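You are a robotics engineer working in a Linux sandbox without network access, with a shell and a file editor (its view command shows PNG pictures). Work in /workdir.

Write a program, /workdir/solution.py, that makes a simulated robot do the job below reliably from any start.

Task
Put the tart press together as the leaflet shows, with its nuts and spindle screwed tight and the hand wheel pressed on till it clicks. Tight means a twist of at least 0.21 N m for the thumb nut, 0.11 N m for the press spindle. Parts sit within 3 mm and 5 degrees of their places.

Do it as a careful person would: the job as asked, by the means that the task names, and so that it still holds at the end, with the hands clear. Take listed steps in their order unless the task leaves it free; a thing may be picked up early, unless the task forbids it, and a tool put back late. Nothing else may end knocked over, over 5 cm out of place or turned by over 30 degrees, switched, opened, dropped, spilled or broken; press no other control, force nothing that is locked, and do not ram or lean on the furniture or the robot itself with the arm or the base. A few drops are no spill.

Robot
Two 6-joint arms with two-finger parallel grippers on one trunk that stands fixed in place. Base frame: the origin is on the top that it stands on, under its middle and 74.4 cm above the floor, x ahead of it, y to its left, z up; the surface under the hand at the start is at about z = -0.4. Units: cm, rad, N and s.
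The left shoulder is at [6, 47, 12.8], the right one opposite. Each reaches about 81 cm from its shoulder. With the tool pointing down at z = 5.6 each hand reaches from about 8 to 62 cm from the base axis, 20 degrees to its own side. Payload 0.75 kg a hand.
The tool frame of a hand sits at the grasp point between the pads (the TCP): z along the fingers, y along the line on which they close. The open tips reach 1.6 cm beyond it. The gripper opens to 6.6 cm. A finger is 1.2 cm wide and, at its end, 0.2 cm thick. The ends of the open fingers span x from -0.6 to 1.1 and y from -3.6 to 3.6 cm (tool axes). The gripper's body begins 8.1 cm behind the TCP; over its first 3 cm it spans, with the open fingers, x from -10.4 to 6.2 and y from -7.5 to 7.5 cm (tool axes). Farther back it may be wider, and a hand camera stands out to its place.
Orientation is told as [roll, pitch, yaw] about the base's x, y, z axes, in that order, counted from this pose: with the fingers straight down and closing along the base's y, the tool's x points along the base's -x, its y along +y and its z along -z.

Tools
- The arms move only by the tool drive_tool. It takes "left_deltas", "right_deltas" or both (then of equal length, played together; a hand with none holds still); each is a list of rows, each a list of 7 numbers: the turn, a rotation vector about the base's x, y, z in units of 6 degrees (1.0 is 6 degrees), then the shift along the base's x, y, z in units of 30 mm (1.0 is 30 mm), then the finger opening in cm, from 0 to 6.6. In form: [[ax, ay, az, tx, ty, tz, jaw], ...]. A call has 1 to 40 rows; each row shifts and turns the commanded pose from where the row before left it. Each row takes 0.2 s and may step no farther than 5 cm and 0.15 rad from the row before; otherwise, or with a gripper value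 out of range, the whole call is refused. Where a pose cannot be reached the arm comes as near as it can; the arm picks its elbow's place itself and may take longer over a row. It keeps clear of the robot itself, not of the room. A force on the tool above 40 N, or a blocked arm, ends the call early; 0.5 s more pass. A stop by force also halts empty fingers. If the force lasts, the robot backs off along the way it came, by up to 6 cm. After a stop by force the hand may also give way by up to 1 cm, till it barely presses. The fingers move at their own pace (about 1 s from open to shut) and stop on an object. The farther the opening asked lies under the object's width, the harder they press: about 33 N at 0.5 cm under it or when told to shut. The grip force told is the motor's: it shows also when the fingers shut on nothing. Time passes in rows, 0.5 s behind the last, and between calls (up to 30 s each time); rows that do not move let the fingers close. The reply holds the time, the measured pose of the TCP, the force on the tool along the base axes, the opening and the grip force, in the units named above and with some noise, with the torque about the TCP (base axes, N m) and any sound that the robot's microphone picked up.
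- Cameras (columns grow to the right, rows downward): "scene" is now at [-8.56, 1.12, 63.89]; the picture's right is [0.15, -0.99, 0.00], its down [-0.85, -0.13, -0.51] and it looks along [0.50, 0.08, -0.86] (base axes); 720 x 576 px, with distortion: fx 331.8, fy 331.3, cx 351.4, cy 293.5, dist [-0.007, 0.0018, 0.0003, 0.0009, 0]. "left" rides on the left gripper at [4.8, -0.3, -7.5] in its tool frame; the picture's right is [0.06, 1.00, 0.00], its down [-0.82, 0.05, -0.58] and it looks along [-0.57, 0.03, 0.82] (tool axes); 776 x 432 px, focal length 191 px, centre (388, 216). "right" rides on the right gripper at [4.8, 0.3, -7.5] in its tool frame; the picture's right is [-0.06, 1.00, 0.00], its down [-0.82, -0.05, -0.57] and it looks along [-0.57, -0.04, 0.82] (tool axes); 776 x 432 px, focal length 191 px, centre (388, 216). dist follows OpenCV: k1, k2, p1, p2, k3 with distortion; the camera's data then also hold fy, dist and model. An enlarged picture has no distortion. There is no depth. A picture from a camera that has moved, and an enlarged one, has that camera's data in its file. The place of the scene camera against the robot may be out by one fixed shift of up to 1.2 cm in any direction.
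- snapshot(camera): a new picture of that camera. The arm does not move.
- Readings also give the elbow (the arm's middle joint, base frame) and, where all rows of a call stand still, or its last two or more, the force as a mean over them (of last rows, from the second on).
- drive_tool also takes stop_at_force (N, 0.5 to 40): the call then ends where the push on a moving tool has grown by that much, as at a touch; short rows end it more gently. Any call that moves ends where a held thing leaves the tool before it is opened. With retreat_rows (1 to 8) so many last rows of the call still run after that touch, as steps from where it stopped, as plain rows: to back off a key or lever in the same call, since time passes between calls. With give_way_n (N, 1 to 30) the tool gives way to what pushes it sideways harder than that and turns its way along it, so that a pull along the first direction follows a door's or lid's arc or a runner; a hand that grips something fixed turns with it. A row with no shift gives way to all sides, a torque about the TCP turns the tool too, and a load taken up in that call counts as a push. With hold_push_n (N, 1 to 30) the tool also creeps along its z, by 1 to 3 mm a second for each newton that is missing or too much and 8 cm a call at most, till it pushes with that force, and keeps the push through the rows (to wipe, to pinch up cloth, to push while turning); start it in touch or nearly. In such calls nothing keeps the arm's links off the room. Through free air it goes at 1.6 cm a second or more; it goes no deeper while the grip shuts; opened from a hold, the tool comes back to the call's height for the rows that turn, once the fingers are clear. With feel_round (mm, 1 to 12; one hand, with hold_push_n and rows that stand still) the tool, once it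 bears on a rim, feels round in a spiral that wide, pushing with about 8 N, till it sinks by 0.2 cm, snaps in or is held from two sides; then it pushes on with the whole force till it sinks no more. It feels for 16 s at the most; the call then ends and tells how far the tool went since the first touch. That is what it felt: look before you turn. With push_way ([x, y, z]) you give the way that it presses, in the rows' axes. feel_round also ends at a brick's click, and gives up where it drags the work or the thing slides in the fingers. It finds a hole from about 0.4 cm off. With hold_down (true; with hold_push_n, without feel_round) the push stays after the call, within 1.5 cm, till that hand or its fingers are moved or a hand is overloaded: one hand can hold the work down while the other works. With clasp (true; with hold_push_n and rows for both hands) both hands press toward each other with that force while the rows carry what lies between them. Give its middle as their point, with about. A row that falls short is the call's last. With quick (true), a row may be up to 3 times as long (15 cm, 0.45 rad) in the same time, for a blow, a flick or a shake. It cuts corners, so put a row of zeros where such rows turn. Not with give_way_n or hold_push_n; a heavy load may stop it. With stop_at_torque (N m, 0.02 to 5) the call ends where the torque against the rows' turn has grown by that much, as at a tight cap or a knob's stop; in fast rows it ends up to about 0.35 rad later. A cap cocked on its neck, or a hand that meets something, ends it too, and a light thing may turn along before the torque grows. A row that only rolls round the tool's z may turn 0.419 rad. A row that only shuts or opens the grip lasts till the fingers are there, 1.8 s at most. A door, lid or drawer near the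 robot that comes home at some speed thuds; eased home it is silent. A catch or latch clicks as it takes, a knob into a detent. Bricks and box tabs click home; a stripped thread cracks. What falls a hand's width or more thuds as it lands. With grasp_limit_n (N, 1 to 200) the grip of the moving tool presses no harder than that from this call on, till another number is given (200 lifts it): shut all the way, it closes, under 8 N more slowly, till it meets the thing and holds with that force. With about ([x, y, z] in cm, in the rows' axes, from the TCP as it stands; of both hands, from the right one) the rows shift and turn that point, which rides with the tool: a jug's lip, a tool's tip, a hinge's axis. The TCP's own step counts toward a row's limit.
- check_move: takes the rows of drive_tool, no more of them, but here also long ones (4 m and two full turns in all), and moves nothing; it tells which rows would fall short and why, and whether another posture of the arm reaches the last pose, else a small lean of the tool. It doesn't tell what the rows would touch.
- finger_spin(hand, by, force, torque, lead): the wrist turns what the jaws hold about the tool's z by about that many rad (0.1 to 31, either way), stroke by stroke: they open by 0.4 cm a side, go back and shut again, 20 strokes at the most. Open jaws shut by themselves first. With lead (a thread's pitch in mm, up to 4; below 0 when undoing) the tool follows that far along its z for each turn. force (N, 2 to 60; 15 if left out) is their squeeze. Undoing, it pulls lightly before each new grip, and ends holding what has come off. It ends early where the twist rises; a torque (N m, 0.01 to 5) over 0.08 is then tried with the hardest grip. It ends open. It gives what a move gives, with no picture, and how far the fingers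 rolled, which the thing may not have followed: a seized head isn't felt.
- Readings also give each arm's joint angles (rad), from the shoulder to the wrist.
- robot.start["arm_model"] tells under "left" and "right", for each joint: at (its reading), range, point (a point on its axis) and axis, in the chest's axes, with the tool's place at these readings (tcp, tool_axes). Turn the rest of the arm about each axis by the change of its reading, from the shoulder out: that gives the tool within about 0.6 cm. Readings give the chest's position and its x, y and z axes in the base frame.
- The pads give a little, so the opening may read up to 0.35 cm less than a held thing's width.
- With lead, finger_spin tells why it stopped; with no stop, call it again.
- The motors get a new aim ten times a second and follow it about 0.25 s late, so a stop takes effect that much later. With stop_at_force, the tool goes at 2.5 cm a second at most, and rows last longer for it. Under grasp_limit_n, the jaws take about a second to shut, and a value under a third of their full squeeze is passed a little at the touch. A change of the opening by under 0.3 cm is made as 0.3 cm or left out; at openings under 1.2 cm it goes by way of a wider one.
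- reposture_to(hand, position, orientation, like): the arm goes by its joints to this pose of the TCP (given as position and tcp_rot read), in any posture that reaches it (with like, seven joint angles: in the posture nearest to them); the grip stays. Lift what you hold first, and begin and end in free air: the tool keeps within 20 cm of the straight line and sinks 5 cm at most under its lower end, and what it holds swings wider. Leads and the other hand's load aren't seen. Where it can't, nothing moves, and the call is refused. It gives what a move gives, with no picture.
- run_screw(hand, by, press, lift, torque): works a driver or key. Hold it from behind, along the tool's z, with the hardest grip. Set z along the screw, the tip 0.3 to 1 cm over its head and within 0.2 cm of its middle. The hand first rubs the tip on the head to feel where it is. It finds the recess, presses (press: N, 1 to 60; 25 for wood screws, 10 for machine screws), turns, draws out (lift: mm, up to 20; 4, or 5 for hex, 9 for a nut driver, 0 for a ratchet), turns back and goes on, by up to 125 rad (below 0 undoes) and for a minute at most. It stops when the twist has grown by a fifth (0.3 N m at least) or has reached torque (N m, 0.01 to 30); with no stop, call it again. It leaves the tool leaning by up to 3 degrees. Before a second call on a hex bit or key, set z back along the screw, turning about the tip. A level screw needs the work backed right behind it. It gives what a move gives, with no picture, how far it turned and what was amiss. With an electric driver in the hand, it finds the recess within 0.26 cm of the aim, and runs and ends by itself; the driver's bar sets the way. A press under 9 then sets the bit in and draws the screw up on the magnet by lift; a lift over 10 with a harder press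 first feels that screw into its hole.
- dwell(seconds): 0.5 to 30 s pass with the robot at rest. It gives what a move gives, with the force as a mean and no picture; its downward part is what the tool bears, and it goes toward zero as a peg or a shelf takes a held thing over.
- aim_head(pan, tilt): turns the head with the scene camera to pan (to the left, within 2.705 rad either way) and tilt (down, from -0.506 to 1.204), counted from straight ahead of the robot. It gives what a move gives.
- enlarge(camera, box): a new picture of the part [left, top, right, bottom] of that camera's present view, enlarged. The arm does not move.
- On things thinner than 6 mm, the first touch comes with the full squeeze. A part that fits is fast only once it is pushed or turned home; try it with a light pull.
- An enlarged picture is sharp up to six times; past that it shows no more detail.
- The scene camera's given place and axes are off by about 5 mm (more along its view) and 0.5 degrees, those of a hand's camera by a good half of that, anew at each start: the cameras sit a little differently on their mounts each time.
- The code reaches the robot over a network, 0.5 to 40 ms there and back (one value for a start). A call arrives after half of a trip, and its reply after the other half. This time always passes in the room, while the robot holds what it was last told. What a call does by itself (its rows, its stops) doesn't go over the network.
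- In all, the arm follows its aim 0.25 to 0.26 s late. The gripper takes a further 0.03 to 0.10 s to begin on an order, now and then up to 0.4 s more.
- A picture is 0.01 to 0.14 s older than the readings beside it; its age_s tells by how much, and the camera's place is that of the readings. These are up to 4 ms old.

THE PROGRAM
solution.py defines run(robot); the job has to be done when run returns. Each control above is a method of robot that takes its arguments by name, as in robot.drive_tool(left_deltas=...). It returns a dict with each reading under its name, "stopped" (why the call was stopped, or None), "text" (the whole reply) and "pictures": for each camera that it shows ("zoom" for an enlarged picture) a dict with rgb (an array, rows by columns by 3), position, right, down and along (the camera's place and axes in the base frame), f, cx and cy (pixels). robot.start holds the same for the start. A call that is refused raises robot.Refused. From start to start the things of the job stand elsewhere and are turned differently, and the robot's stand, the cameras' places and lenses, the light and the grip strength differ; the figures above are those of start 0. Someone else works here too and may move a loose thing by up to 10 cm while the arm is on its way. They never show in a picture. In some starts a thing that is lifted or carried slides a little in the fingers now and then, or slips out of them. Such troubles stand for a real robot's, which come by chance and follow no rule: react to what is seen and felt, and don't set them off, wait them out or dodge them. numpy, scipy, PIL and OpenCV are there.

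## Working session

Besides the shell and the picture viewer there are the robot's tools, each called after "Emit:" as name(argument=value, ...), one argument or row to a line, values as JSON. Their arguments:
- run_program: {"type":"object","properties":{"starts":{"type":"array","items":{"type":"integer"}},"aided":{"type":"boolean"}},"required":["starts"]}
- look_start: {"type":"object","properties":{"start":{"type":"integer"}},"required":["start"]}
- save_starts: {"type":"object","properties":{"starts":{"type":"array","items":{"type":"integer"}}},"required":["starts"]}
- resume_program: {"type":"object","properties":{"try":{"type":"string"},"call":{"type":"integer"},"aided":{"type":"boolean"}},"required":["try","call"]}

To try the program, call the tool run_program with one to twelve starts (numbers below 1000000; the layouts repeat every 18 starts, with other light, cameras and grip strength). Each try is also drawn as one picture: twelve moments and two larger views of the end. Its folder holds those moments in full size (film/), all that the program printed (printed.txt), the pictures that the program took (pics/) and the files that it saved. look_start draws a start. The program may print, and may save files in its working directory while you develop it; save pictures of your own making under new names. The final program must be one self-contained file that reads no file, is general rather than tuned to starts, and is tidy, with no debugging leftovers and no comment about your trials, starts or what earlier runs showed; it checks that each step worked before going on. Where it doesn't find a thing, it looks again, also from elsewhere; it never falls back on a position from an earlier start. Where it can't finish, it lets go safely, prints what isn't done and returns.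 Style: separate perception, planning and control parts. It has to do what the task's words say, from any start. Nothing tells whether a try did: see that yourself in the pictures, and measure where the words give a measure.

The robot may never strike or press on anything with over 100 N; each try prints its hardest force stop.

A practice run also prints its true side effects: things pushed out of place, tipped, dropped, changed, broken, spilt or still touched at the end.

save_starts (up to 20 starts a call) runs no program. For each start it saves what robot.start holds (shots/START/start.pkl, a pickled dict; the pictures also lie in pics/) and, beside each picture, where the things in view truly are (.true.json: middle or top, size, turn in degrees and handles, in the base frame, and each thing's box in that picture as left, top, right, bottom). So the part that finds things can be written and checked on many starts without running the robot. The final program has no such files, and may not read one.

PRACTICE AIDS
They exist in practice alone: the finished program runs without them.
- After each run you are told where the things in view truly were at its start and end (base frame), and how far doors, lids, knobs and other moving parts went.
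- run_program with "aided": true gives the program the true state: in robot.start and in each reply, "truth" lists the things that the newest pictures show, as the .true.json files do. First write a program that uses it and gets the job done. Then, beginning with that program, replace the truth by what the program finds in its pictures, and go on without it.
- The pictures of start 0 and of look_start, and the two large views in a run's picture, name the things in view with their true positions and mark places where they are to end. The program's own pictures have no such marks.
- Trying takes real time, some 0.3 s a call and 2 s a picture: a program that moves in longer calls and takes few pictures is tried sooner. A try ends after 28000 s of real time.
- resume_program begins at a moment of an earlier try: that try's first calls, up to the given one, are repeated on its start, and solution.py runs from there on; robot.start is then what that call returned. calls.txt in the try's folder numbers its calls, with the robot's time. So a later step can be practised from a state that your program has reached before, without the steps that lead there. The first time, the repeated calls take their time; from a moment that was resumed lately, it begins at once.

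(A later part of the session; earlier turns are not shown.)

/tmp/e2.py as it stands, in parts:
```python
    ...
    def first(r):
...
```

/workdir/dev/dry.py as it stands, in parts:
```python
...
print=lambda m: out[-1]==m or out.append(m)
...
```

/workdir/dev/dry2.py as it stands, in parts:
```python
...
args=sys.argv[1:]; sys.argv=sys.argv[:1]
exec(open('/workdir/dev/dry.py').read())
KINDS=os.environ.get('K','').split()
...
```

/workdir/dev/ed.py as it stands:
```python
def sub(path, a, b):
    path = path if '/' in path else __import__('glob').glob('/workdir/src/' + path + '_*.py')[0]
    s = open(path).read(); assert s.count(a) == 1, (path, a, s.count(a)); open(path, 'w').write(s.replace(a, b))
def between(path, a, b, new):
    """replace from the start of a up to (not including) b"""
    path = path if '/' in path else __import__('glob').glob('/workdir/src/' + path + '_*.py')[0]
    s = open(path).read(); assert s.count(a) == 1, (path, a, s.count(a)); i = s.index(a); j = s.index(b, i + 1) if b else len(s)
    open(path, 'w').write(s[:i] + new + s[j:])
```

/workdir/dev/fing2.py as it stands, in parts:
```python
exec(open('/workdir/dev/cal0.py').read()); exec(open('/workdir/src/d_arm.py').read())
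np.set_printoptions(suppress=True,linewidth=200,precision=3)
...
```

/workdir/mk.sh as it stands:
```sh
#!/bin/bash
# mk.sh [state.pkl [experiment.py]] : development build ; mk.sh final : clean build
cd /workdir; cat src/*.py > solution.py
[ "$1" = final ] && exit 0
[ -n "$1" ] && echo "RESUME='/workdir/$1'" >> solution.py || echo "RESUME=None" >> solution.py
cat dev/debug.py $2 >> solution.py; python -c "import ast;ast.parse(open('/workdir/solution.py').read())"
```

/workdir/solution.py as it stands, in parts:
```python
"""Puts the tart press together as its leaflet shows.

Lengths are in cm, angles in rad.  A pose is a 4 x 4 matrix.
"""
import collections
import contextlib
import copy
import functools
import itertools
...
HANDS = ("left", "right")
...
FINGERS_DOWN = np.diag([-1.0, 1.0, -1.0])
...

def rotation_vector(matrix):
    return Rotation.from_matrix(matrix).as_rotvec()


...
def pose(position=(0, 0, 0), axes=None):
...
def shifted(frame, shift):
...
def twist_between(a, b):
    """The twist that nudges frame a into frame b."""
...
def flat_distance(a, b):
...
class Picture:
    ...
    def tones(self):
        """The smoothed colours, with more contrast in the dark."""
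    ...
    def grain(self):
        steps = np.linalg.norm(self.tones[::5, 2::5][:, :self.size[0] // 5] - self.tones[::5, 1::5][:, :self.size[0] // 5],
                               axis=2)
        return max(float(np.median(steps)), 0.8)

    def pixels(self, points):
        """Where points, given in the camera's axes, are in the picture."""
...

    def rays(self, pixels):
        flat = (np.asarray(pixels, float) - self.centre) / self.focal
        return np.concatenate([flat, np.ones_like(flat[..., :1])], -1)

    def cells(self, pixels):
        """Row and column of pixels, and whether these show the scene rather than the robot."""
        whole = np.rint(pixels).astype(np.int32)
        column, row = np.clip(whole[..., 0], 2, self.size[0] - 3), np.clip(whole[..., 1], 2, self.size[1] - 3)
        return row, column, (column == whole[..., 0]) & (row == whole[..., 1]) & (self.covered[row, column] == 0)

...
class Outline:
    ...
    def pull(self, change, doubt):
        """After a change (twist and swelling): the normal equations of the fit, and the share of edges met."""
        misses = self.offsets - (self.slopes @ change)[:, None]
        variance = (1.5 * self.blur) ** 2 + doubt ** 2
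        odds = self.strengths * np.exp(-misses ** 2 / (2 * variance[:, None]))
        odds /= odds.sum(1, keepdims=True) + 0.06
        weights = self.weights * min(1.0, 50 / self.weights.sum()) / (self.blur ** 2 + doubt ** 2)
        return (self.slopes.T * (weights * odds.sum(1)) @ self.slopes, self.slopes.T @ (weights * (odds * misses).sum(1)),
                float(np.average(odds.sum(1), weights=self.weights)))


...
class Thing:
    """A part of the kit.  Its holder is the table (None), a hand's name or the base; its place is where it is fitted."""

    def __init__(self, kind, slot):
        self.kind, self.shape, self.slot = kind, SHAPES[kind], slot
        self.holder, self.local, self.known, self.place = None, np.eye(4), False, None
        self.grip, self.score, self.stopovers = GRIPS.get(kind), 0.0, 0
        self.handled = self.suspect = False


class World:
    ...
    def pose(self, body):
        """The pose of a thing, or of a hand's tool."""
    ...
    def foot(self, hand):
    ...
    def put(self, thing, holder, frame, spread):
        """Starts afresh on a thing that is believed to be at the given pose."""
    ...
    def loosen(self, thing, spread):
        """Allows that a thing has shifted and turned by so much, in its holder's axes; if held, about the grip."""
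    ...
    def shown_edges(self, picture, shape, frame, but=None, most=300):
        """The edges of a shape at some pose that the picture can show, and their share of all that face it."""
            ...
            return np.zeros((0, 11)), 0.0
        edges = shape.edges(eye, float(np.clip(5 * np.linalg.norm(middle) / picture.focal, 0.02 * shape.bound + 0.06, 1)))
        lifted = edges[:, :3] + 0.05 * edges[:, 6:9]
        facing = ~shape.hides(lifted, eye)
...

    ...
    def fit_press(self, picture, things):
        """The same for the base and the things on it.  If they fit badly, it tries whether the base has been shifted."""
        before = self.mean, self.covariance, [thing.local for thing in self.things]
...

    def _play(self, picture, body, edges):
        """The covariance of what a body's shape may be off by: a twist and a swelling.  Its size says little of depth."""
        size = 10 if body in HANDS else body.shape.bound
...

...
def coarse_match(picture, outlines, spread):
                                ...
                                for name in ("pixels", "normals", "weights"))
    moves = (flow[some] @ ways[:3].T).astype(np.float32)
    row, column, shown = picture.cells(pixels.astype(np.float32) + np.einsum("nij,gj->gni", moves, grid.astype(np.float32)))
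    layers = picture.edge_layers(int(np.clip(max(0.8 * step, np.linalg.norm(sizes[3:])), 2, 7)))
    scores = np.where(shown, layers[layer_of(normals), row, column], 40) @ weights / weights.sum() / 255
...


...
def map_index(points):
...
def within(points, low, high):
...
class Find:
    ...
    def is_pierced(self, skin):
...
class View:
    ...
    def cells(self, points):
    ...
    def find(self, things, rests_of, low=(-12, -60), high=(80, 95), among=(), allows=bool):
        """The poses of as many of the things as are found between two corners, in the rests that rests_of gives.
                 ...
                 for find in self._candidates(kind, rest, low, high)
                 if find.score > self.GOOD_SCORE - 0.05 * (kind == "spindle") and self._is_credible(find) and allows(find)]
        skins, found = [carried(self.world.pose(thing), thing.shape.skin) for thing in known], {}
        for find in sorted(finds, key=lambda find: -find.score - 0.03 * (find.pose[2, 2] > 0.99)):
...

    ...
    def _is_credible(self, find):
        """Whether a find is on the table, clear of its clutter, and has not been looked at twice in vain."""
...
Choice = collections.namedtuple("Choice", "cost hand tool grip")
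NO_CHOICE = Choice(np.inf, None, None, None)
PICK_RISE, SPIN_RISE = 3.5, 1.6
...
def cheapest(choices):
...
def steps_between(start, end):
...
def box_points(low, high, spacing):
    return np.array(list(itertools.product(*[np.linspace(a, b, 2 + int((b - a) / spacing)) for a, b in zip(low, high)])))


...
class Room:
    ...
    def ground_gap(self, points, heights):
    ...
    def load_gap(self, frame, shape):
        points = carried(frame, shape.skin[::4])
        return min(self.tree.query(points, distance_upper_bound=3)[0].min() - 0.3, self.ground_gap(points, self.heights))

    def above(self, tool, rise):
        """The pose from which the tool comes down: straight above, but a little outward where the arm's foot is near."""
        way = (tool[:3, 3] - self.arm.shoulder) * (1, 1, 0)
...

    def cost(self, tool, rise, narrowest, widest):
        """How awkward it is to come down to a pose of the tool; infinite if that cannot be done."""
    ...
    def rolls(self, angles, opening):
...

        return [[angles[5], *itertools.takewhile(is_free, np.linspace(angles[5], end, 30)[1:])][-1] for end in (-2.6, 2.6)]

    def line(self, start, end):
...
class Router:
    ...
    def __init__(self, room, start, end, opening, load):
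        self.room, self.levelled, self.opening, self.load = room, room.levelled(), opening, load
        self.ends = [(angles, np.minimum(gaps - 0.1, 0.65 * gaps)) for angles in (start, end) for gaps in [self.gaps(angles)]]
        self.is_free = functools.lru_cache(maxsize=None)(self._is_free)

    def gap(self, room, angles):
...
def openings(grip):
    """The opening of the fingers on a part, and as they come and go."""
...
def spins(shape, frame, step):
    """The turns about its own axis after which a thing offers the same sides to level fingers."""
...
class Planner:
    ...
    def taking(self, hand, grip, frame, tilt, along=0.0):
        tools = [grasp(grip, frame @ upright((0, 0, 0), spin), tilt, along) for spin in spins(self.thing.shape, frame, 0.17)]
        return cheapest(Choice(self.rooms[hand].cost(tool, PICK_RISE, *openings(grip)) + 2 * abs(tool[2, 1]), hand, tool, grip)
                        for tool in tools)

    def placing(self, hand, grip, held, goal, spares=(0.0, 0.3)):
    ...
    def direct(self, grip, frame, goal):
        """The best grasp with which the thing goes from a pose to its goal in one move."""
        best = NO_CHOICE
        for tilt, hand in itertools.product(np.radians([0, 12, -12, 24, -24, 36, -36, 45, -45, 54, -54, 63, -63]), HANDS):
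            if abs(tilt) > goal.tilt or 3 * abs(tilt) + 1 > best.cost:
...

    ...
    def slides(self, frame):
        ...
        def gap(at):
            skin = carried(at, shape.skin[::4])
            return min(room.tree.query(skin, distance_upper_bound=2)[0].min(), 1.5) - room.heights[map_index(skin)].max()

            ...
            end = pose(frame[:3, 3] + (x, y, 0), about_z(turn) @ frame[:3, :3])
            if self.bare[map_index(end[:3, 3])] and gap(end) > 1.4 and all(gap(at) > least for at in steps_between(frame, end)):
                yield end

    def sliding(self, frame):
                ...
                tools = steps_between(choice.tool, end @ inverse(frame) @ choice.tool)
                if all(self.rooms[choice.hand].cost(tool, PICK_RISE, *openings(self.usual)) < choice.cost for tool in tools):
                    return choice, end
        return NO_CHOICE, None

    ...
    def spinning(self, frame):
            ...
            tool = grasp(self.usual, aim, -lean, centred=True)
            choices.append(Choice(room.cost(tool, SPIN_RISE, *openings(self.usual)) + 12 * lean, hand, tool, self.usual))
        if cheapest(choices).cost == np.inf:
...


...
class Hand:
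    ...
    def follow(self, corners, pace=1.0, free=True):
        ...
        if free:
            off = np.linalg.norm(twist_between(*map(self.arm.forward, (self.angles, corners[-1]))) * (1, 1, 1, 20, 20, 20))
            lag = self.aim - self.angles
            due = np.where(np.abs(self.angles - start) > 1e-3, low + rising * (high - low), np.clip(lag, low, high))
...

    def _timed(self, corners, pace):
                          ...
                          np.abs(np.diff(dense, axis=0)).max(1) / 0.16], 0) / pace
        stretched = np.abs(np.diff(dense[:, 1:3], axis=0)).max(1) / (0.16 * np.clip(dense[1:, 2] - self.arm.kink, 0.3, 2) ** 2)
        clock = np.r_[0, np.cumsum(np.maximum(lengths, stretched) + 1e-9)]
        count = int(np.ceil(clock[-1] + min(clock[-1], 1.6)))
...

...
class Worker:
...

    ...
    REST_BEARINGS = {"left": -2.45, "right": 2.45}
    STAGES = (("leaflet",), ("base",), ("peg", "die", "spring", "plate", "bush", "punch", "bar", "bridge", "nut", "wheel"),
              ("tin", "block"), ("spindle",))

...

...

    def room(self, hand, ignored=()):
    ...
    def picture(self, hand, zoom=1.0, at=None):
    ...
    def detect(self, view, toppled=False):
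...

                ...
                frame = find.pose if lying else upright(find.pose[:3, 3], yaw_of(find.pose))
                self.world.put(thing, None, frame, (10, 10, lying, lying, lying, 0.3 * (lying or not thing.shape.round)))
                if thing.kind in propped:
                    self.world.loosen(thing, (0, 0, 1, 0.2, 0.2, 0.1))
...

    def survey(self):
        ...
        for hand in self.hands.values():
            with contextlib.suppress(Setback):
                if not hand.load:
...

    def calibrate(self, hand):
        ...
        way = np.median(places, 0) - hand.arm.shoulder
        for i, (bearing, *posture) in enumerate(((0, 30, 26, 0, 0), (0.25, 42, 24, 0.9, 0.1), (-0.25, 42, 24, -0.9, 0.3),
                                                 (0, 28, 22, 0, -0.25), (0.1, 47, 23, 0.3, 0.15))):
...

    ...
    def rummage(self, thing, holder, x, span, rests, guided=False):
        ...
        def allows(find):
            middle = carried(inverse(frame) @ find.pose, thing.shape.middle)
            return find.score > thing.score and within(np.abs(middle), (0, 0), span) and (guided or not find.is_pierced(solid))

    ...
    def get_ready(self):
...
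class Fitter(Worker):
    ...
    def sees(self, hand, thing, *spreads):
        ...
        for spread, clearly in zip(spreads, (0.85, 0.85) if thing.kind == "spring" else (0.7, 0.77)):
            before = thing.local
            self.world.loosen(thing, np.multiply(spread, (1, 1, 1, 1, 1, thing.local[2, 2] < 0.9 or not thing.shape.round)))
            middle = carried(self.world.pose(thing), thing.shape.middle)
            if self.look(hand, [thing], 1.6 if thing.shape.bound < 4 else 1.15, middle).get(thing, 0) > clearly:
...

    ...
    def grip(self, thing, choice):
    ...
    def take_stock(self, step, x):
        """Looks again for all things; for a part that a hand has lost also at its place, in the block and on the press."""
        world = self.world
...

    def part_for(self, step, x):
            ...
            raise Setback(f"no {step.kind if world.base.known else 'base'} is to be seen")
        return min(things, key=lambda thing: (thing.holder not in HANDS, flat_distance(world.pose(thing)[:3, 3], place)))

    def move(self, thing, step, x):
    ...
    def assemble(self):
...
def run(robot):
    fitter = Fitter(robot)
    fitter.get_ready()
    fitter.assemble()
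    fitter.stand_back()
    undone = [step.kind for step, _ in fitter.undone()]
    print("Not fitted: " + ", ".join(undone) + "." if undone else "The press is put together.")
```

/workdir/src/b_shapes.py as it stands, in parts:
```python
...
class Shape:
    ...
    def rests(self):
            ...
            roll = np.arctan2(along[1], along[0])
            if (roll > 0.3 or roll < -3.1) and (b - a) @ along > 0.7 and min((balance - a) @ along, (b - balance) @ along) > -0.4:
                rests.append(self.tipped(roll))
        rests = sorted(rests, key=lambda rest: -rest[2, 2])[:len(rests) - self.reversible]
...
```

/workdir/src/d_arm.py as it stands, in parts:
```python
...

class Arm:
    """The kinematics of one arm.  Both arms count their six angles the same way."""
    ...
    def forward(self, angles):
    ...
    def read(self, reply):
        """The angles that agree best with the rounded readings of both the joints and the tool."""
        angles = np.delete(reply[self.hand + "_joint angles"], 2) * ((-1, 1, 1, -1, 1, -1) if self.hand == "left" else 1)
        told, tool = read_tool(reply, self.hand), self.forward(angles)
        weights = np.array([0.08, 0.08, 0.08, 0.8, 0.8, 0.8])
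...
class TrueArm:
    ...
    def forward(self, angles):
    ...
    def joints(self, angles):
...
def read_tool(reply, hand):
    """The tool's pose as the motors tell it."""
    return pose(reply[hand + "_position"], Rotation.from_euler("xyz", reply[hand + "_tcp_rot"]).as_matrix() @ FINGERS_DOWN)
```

```bash
cd /workdir && python - <<'E'
exec(open('/workdir/dev/ed.py').read())
BAR='# '+'='*70+'\n'
sub('a','''"""Puts the tart press together as its leaflet shows.

''','''"""Puts the tart press together as its leaflet shows.

Perception (Picture, World, View) finds the parts by their colours and outlines, and learns from the same pictures
how far the arms and cameras are off.  Planning (Room, Router, Planner) chooses grasps, stopovers and free ways.
Control (Hand) drives the soft joints.  Worker and Fitter go through the leaflet's steps, check each by sight or feel,
and look again when something has slipped or been moved.

''')
s=open('/workdir/src/b_shapes.py').read(); open('/workdir/src/b_shapes.py','w').write(BAR+'# Shapes\n'+BAR+'\n'+s)
s=open('/workdir/src/d_arm.py').read(); i=s.index('class Arm:'); open('/workdir/src/d_arm.py','w').write(s[i:])
sub('a','def rotation_vector(matrix):',s[:i]+'def rotation_vector(matrix):')
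between('e','    def rays(self, pixels):','    def cells(self','')
sub('b','''            if (roll > 0.3 or roll < -3.1) and (b - a) @ along > 0.7 and min((balance - a) @ along, (b - balance) @ along) > -0.4:
''','''            steady = (b - a) @ along > 0.7 and min((balance - a) @ along, (b - balance) @ along) > -0.4
            if steady and (roll > 0.3 or roll < -3.1):
''')
sub('d','''        angles = np.delete(reply[self.hand + "_joint angles"], 2) * ((-1, 1, 1, -1, 1, -1) if self.hand == "left" else 1)
''','''        signs = (-1, 1, 1, -1, 1, -1) if self.hand == "left" else 1
        angles = np.delete(reply[self.hand + "_joint angles"], 2) * signs
''')
sub('d','''    return pose(reply[hand + "_position"], Rotation.from_euler("xyz", reply[hand + "_tcp_rot"]).as_matrix() @ FINGERS_DOWN)
''','''    turn = Rotation.from_euler("xyz", reply[hand + "_tcp_rot"]).as_matrix()
    return pose(reply[hand + "_position"], turn @ FINGERS_DOWN)
''')
between('e','        steps = np.linalg.norm(self.tones[::5, 2::5]','        return max(float(np.median','''        left, right = (self.tones[::5, first::5][:, :self.size[0] // 5] for first in (1, 2))
        steps = np.linalg.norm(right - left, axis=2)
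''')
sub('e','''@ self.slopes, self.slopes.T @ (weights * (odds * misses).sum(1)),
''','''@ self.slopes,
                self.slopes.T @ (weights * (odds * misses).sum(1)),
''')
sub('f','''Its holder is the table (None), a hand's name or the base; its place is where it is fitted."""''','''Its holder is the table (None), a hand's name or another thing.  Its place is where along
    the base it has been fitted."""''')
sub('f','''        edges = shape.edges(eye, float(np.clip(5 * np.linalg.norm(middle) / picture.focal, 0.02 * shape.bound + 0.06, 1)))
''','''        spacing = float(np.clip(5 * np.linalg.norm(middle) / picture.focal, 0.02 * shape.bound + 0.06, 1))
        edges = shape.edges(eye, spacing)
''')
sub('f','it tries whether the base has been shifted.','it tries whether the base has shifted.')
sub('f','''"""The covariance of what a body's shape may be off by: a twist and a swelling.  Its size says little of depth."""''','''"""The covariance of the twist and swelling that a body's shape may be off by.  Size says little of depth."""''')
sub('f','''    moves = (flow[some] @ ways[:3].T).astype(np.float32)
    row, column, shown = picture.cells(pixels.astype(np.float32) + np.einsum("nij,gj->gni", moves, grid.astype(np.float32)))
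''','''    moves = np.einsum("nij,gj->gni", (flow[some] @ ways[:3].T).astype(np.float32), grid.astype(np.float32))
    row, column, shown = picture.cells(pixels.astype(np.float32) + moves)
''')
sub('g','''(kind == "spindle") and self._is_credible(find)''','''(kind == "spindle")
                 and self._is_credible(find)''')
sub('h','''    return np.array(list(itertools.product(*[np.linspace(a, b, 2 + int((b - a) / spacing)) for a, b in zip(low, high)])))
''','''    scales = [np.linspace(a, b, 2 + int((b - a) / spacing)) for a, b in zip(low, high)]
    return np.array(list(itertools.product(*scales)))
''')
sub('h','''[0].min() - 0.3, self.ground_gap(points, self.heights))''','''[0].min() - 0.3,
                   self.ground_gap(points, self.heights))''')
sub('h',"but a little outward where the arm's foot is near.","but a little outward near the arm's foot.")
sub('h','''30)[1:])][-1] for end in (-2.6, 2.6)]''','''30)[1:])][-1]
                for end in (-2.6, 2.6)]''')
sub('h','''0.65 * gaps)) for angles in''','''0.65 * gaps))
                     for angles in''')
sub('h','''tilt, along) for spin in spins(self.thing.shape, frame, 0.17)]
        return cheapest(Choice(self.rooms[hand].cost(tool, PICK_RISE, *openings(grip)) + 2 * abs(tool[2, 1]), hand, tool, grip)
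                        for tool in tools)''','''tilt, along)
                 for spin in spins(self.thing.shape, frame, 0.17)]
        return cheapest(Choice(self.rooms[hand].cost(tool, PICK_RISE, *openings(grip)) + 2 * abs(tool[2, 1]),
                               hand, tool, grip) for tool in tools)''')
sub('h','''        best = NO_CHOICE
        for tilt, hand in itertools.product(np.radians([0, 12, -12, 24, -24, 36, -36, 45, -45, 54, -54, 63, -63]), HANDS):''','''        best, tilts = NO_CHOICE, np.radians([0, 12, -12, 24, -24, 36, -36, 45, -45, 54, -54, 63, -63])
        for tilt, hand in itertools.product(tilts, HANDS):''')
sub('h','''            return min(room.tree.query(skin, distance_upper_bound=2)[0].min(), 1.5) - room.heights[map_index(skin)].max()''','''            nearest = room.tree.query(skin, distance_upper_bound=2)[0].min()
            return min(nearest, 1.5) - room.heights[map_index(skin)].max()''')
sub('h','''            if self.bare[map_index(end[:3, 3])] and gap(end) > 1.4 and all(gap(at) > least for at in steps_between(frame, end)):''','''            if (self.bare[map_index(end[:3, 3])] and gap(end) > 1.4
                    and all(gap(at) > least for at in steps_between(frame, end))):''')
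sub('h','''*openings(self.usual)) < choice.cost for tool in tools):''','''*openings(self.usual)) < choice.cost
                       for tool in tools):''')
sub('h','''            choices.append(Choice(room.cost(tool, SPIN_RISE, *openings(self.usual)) + 12 * lean, hand, tool, self.usual))''','''            cost = room.cost(tool, SPIN_RISE, *openings(self.usual)) + 12 * lean
            choices.append(Choice(cost, hand, tool, self.usual))''')
sub('i','''            off = np.linalg.norm(twist_between(*map(self.arm.forward, (self.angles, corners[-1]))) * (1, 1, 1, 20, 20, 20))
''','''            miss = twist_between(self.arm.forward(self.angles), self.arm.forward(corners[-1]))
            off = np.linalg.norm(miss * (1, 1, 1, 20, 20, 20))
''')
sub('i','''        stretched = np.abs(np.diff(dense[:, 1:3], axis=0)).max(1) / (0.16 * np.clip(dense[1:, 2] - self.arm.kink, 0.3, 2) ** 2)
''','''        bends = np.clip(dense[1:, 2] - self.arm.kink, 0.3, 2)
        stretched = np.abs(np.diff(dense[:, 1:3], axis=0)).max(1) / (0.16 * bends ** 2)
''')
sub('j','''    STAGES = (("leaflet",), ("base",), ("peg", "die", "spring", "plate", "bush", "punch", "bar", "bridge", "nut", "wheel"),
''','''    # The kinds of things in the order in which they are looked for: the plainest first.
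    STAGES = (("leaflet",), ("base",),
              ("peg", "die", "spring", "plate", "bush", "punch", "bar", "bridge", "nut", "wheel"),
''')
sub('j','''                self.world.put(thing, None, frame, (10, 10, lying, lying, lying, 0.3 * (lying or not thing.shape.round)))
''','''                turn = 0.3 * (lying or not thing.shape.round)
                self.world.put(thing, None, frame, (10, 10, lying, lying, lying, turn))
''')
between('j','        for i, (bearing, *posture) in enumerate(','            with contextlib','''        views = ((0, 30, 26, 0, 0), (0.25, 42, 24, 0.9, 0.1), (-0.25, 42, 24, -0.9, 0.3), (0, 28, 22, 0, -0.25),
                 (0.1, 47, 23, 0.3, 0.15))
        for i, (bearing, *posture) in enumerate(views):
''')
sub('j','''            return find.score > thing.score and within(np.abs(middle), (0, 0), span) and (guided or not find.is_pierced(solid))''','''            return (find.score > thing.score and within(np.abs(middle), (0, 0), span)
                    and (guided or not find.is_pierced(solid)))''')
sub('k','''            before = thing.local
            self.world.loosen(thing, np.multiply(spread, (1, 1, 1, 1, 1, thing.local[2, 2] < 0.9 or not thing.shape.round)))
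''','''            before, shows_turn = thing.local, thing.local[2, 2] < 0.9 or not thing.shape.round
            self.world.loosen(thing, np.multiply(spread, (1, 1, 1, 1, 1, shows_turn)))
''')
sub('k','for a part that a hand has lost also at its place,','for a dropped part also at its place,')
sub('k','''(thing.holder not in HANDS, flat_distance(world.pose(thing)[:3, 3], place)))''','''(thing.holder not in HANDS,
                                              flat_distance(world.pose(thing)[:3, 3], place)))''')
E
./mk.sh final; awk 'length>120 {print FNR": "length}' solution.py; python -c "
import solution; print('ok', len(open('solution.py').read().split('\n')))"; grep -n "^# [A-Z]" solution.py | head -40; grep -n -B3 -A1 "^# Shapes" solution.py; rm -rf __pycache__; cat dev/dry.py | head -20
```

```text
ok 2572
35:# Geometry
130:# Shapes
370:# The kit
423:# Where a part is gripped: its width there, the height of that place, how far the fingertips go past it, the squeeze,
436:# The robot's build
439:# Sections of a finger in tool axes: z, least and most x, and its inner and outer y beyond half the opening.
442:# How far beyond its last section a fingertip touches.
444:# A finger's outline as the hand's camera sees it, and the stretches of it that serve as landmarks.
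448:# Boxes of the gripper's body in tool axes: rail, back plate, camera, camera housing and its bracket, motors.
452:# Boxes of the trunk and of the mast that leans back from it to the head.
455:# The robot keeps its hands out of these balls round the foot of each arm and of the trunk.
573:# Perception: pictures
714:# Perception: where things, hands and cameras truly are
1026:# Perception: finding things and free room on the table
1291:# Planning
1294:# A thing's place; from what height above it the thing comes straight down; how far above it the fingers let go;
1729:# Control
1894:# Looking and moving about
1897:# Readings of the upward force that tell a touch from the joints' friction, and that send a push fit home.
2123:# The job
2126:# A step of the leaflet: the part, its places along the base, and the kind of thing that guides it.  Then the heights
2144:# The tops on which a dropped part may come to lie: their heights, and half their lengths and widths.
2146:# The spindle lies on its side, and is stood in the block so that it can be gripped along its axis.
127-
128-
129-# ======================================================================
130:# Shapes
131-# ======================================================================
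# planner-only dry run: python dev/dry.py layout|state.pkl ...
exec(open('/workdir/dev/p2.py').read())
class R:
    Refused=KeyboardInterrupt
    start={}
def tele(s,c,*a,**k): s.world.angles[s.name]=np.array(c[-1]); s.aim=np.array(c[-1]); s.world.openings[s.name]=s.load.grip.width if s.load else s.jaw
Hand.follow=tele; Hand.send=lambda s,*a,**k: tele(s,[s.angles]); Hand.call=lambda *a,**k: None
Worker.look=lambda s,h,f=(),*a: {t:1 for t in f}
def desc(s,h,tool,p,height,*a):
    z=max(height,0) if not (h.load and h.load.kind in('nut','spindle') and 0<height<.5) else height+.6
    q=s.room(h).arm.solve(raised(tool,z)); tele(h,[q]); h.clicks=1; return z
Worker.descend=desc
def sq(s,h,t,f): h.jaw=0; s.world.openings[h.name]=t.grip.width
Fitter.squeeze=sq
def screw(s,t,step):
    c=Planner(s.world,t).spinning(s.world.pose(t)); h=s.reach_for(t,c,SPIN_RISE); a,b=s.room(h,[t]).rolls(h.angles,openings(t.grip)[1])
    out.append(f'(lean{np.degrees(angle_between(-c.tool[:3,2],UP)):.0f} {b-a:.1f})'); t.local[2,3]=step.foot; s.glide(h,raised(h.tool,.7))
Fitter.screw=screw
_g=Fitter.grip
def g(s,t,c):
```

```bash
cd /workdir && python - <<'E'
exec(open('/workdir/dev/ed.py').read())
sub('k','''    fitter.get_ready()
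    fitter.assemble()
''','''    try:
        fitter.get_ready()
        fitter.assemble()
    except (Setback, robot.Refused) as setback:
        print(f"Setback: {setback}.")
''')
sub('/workdir/dev/dry.py','t.grip.width\nFitter.squeeze=sq','t.grip.width; return True\nFitter.squeezes=sq')
E
(timeout 500 python dev/dry.py 14 > /tmp/a.txt 2>&1 & timeout 500 python dev/spr5.py 053_start16[26] > /tmp/b.txt 2>&1; wait); cut -c1-900 /tmp/a.txt /tmp/b.txt; ./mk.sh final; cp -r src bak/src054; md5sum solution.py; tail -14 solution.py
```

```text
14 50s OK  pegL0 pegL0 dieL24 dieR0 dieL0 tinL24 tinR18 tinL0 sprL12 sprL0 plaL0 plaL12 busL0 busR0 busL0 punL12 punL0 barL0 briL0 nutL0 (lean0 5.2) nutL0 (lean0 5.2) spiL35!3.8 spiL0 (lean0 5.2) wheR0 wheL0
tart162 [] [array([ 0.01, -0.04, -0.  ]), array([ 0.05, -0.01, -0.  ])] [np.float64(0.91), np.float64(0.9)]
tart166 ['plate'] [array([-0.01, -0.04,  0.  ]), array([0.01, 0.  , 0.  ])] [np.float64(0.85), np.float64(0.84)]
b76890dda6b819855c8c870888cd11c3  solution.py
                    self.put_down(hand, Planner(self.world, hand.load).any_stop())
                self.park(hand)


def run(robot):
    fitter = Fitter(robot)
    try:
        fitter.get_ready()
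        fitter.assemble()
    except (Setback, robot.Refused) as setback:
        print(f"Setback: {setback}.")
    fitter.stand_back()
    undone = [step.kind for step, _ in fitter.undone()]
    print("Not fitted: " + ", ".join(undone) + "." if undone else "The press is put together.")
```

Emit:
run_program(
  starts=[171,172,173,174,175,176,177,178,179,184],
)

```text
start 171: the simulator could not run this start; take another

start 172: the simulator could not run this start; take another

start 173: the simulator could not run this start; take another

start 174: the simulator could not run this start; take another

start 175: the simulator could not run this start; take another

start 176: the simulator could not run this start; take another

start 177: the simulator could not run this start; take another

start 178: the simulator could not run this start; take another

start 179: the simulator could not run this start; take another

start 184: the simulator could not run this start; take another
```

```bash
cd /workdir; ls -dt runs/* | head -12; for d in $(ls -d runs/054* 2>/dev/null | head -2); do ls -la $d; cat $d/printed.txt 2>/dev/null | tail -5; done; md5sum solution.py; python -c "import ast;ast.parse(open('solution.py').read());print('parses')"; df -h /workdir /tmp | tail -2; free -m; ps -u $(id -u) -o pid,etime,rss,cmd | head
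```

```text
runs/053_start170
runs/053_start169
runs/053_start162
runs/053_start134
runs/053_start168
runs/053_start163
runs/053_start164
runs/053_start167
runs/053_start165
runs/053_start166
runs/052_start142
runs/052_start133
b76890dda6b819855c8c870888cd11c3  solution.py
parses
/dev/vda        252G   16G   66G  20% /
/dev/vda        252G   16G   66G  20% /
               total        used        free      shared  buff/cache   available
Mem:            3984         422        3325          13         521        3562
Swap:              0           0           0
  PID     ELAPSED   RSS CMD
  449    21:18:25  3572 bash /dev/fd/3
 6906       00:00  3312 bash /dev/fd/3
 6907       00:00  2888 bash /dev/fd/3
 6920       00:00  3932 ps -u 1000 -o pid,etime,rss,cmd
 6921       00:00  3188 head
```

Emit:
look_start(
  start=189,
)

```text
time_s: 0.0
left_position: [34.25, 9.22, 21.53]
left_tcp_rot: [0.012, 0.009, -0.002]
left_ft_force: [-0.4, 1.1, 0.1]
left_wrist_torque: [0.04, 0.03, 0.01]
left_grip_width: 6.6
left_grip_force: 0.1
left_joint angles: [0.929, 0.421, 0.0, 1.025, 0.0, 1.712, 0.927]
left_elbow: [16.6, 32.8, 37.7]
right_position: [29.68, -19.4, 26.86]
right_tcp_rot: [-0.01, 0.009, -0.001]
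right_ft_force: [0.6, -0.8, 0.4]
right_wrist_torque: [0.07, -0.05, 0.03]
right_grip_width: 6.6
right_grip_force: 0.1
right_joint angles: [0.862, 0.033, 0.0, 1.395, 0.0, 1.728, 0.862]
right_elbow: [10.52, -41.71, 42.6]
chest position: [-0.01, 0.01, 12.8]
chest axes: [[1.0, -0.0005, 0.0], [0.0005, 1.0, 0.0], [0.0, 0.0, 1.0]]
head pan, tilt: [0.037, 1.042]
pictures: runs/055_start189/pics/000_scene.png, runs/055_start189/pics/000_right.png, runs/055_start189/pics/000_left.png
```

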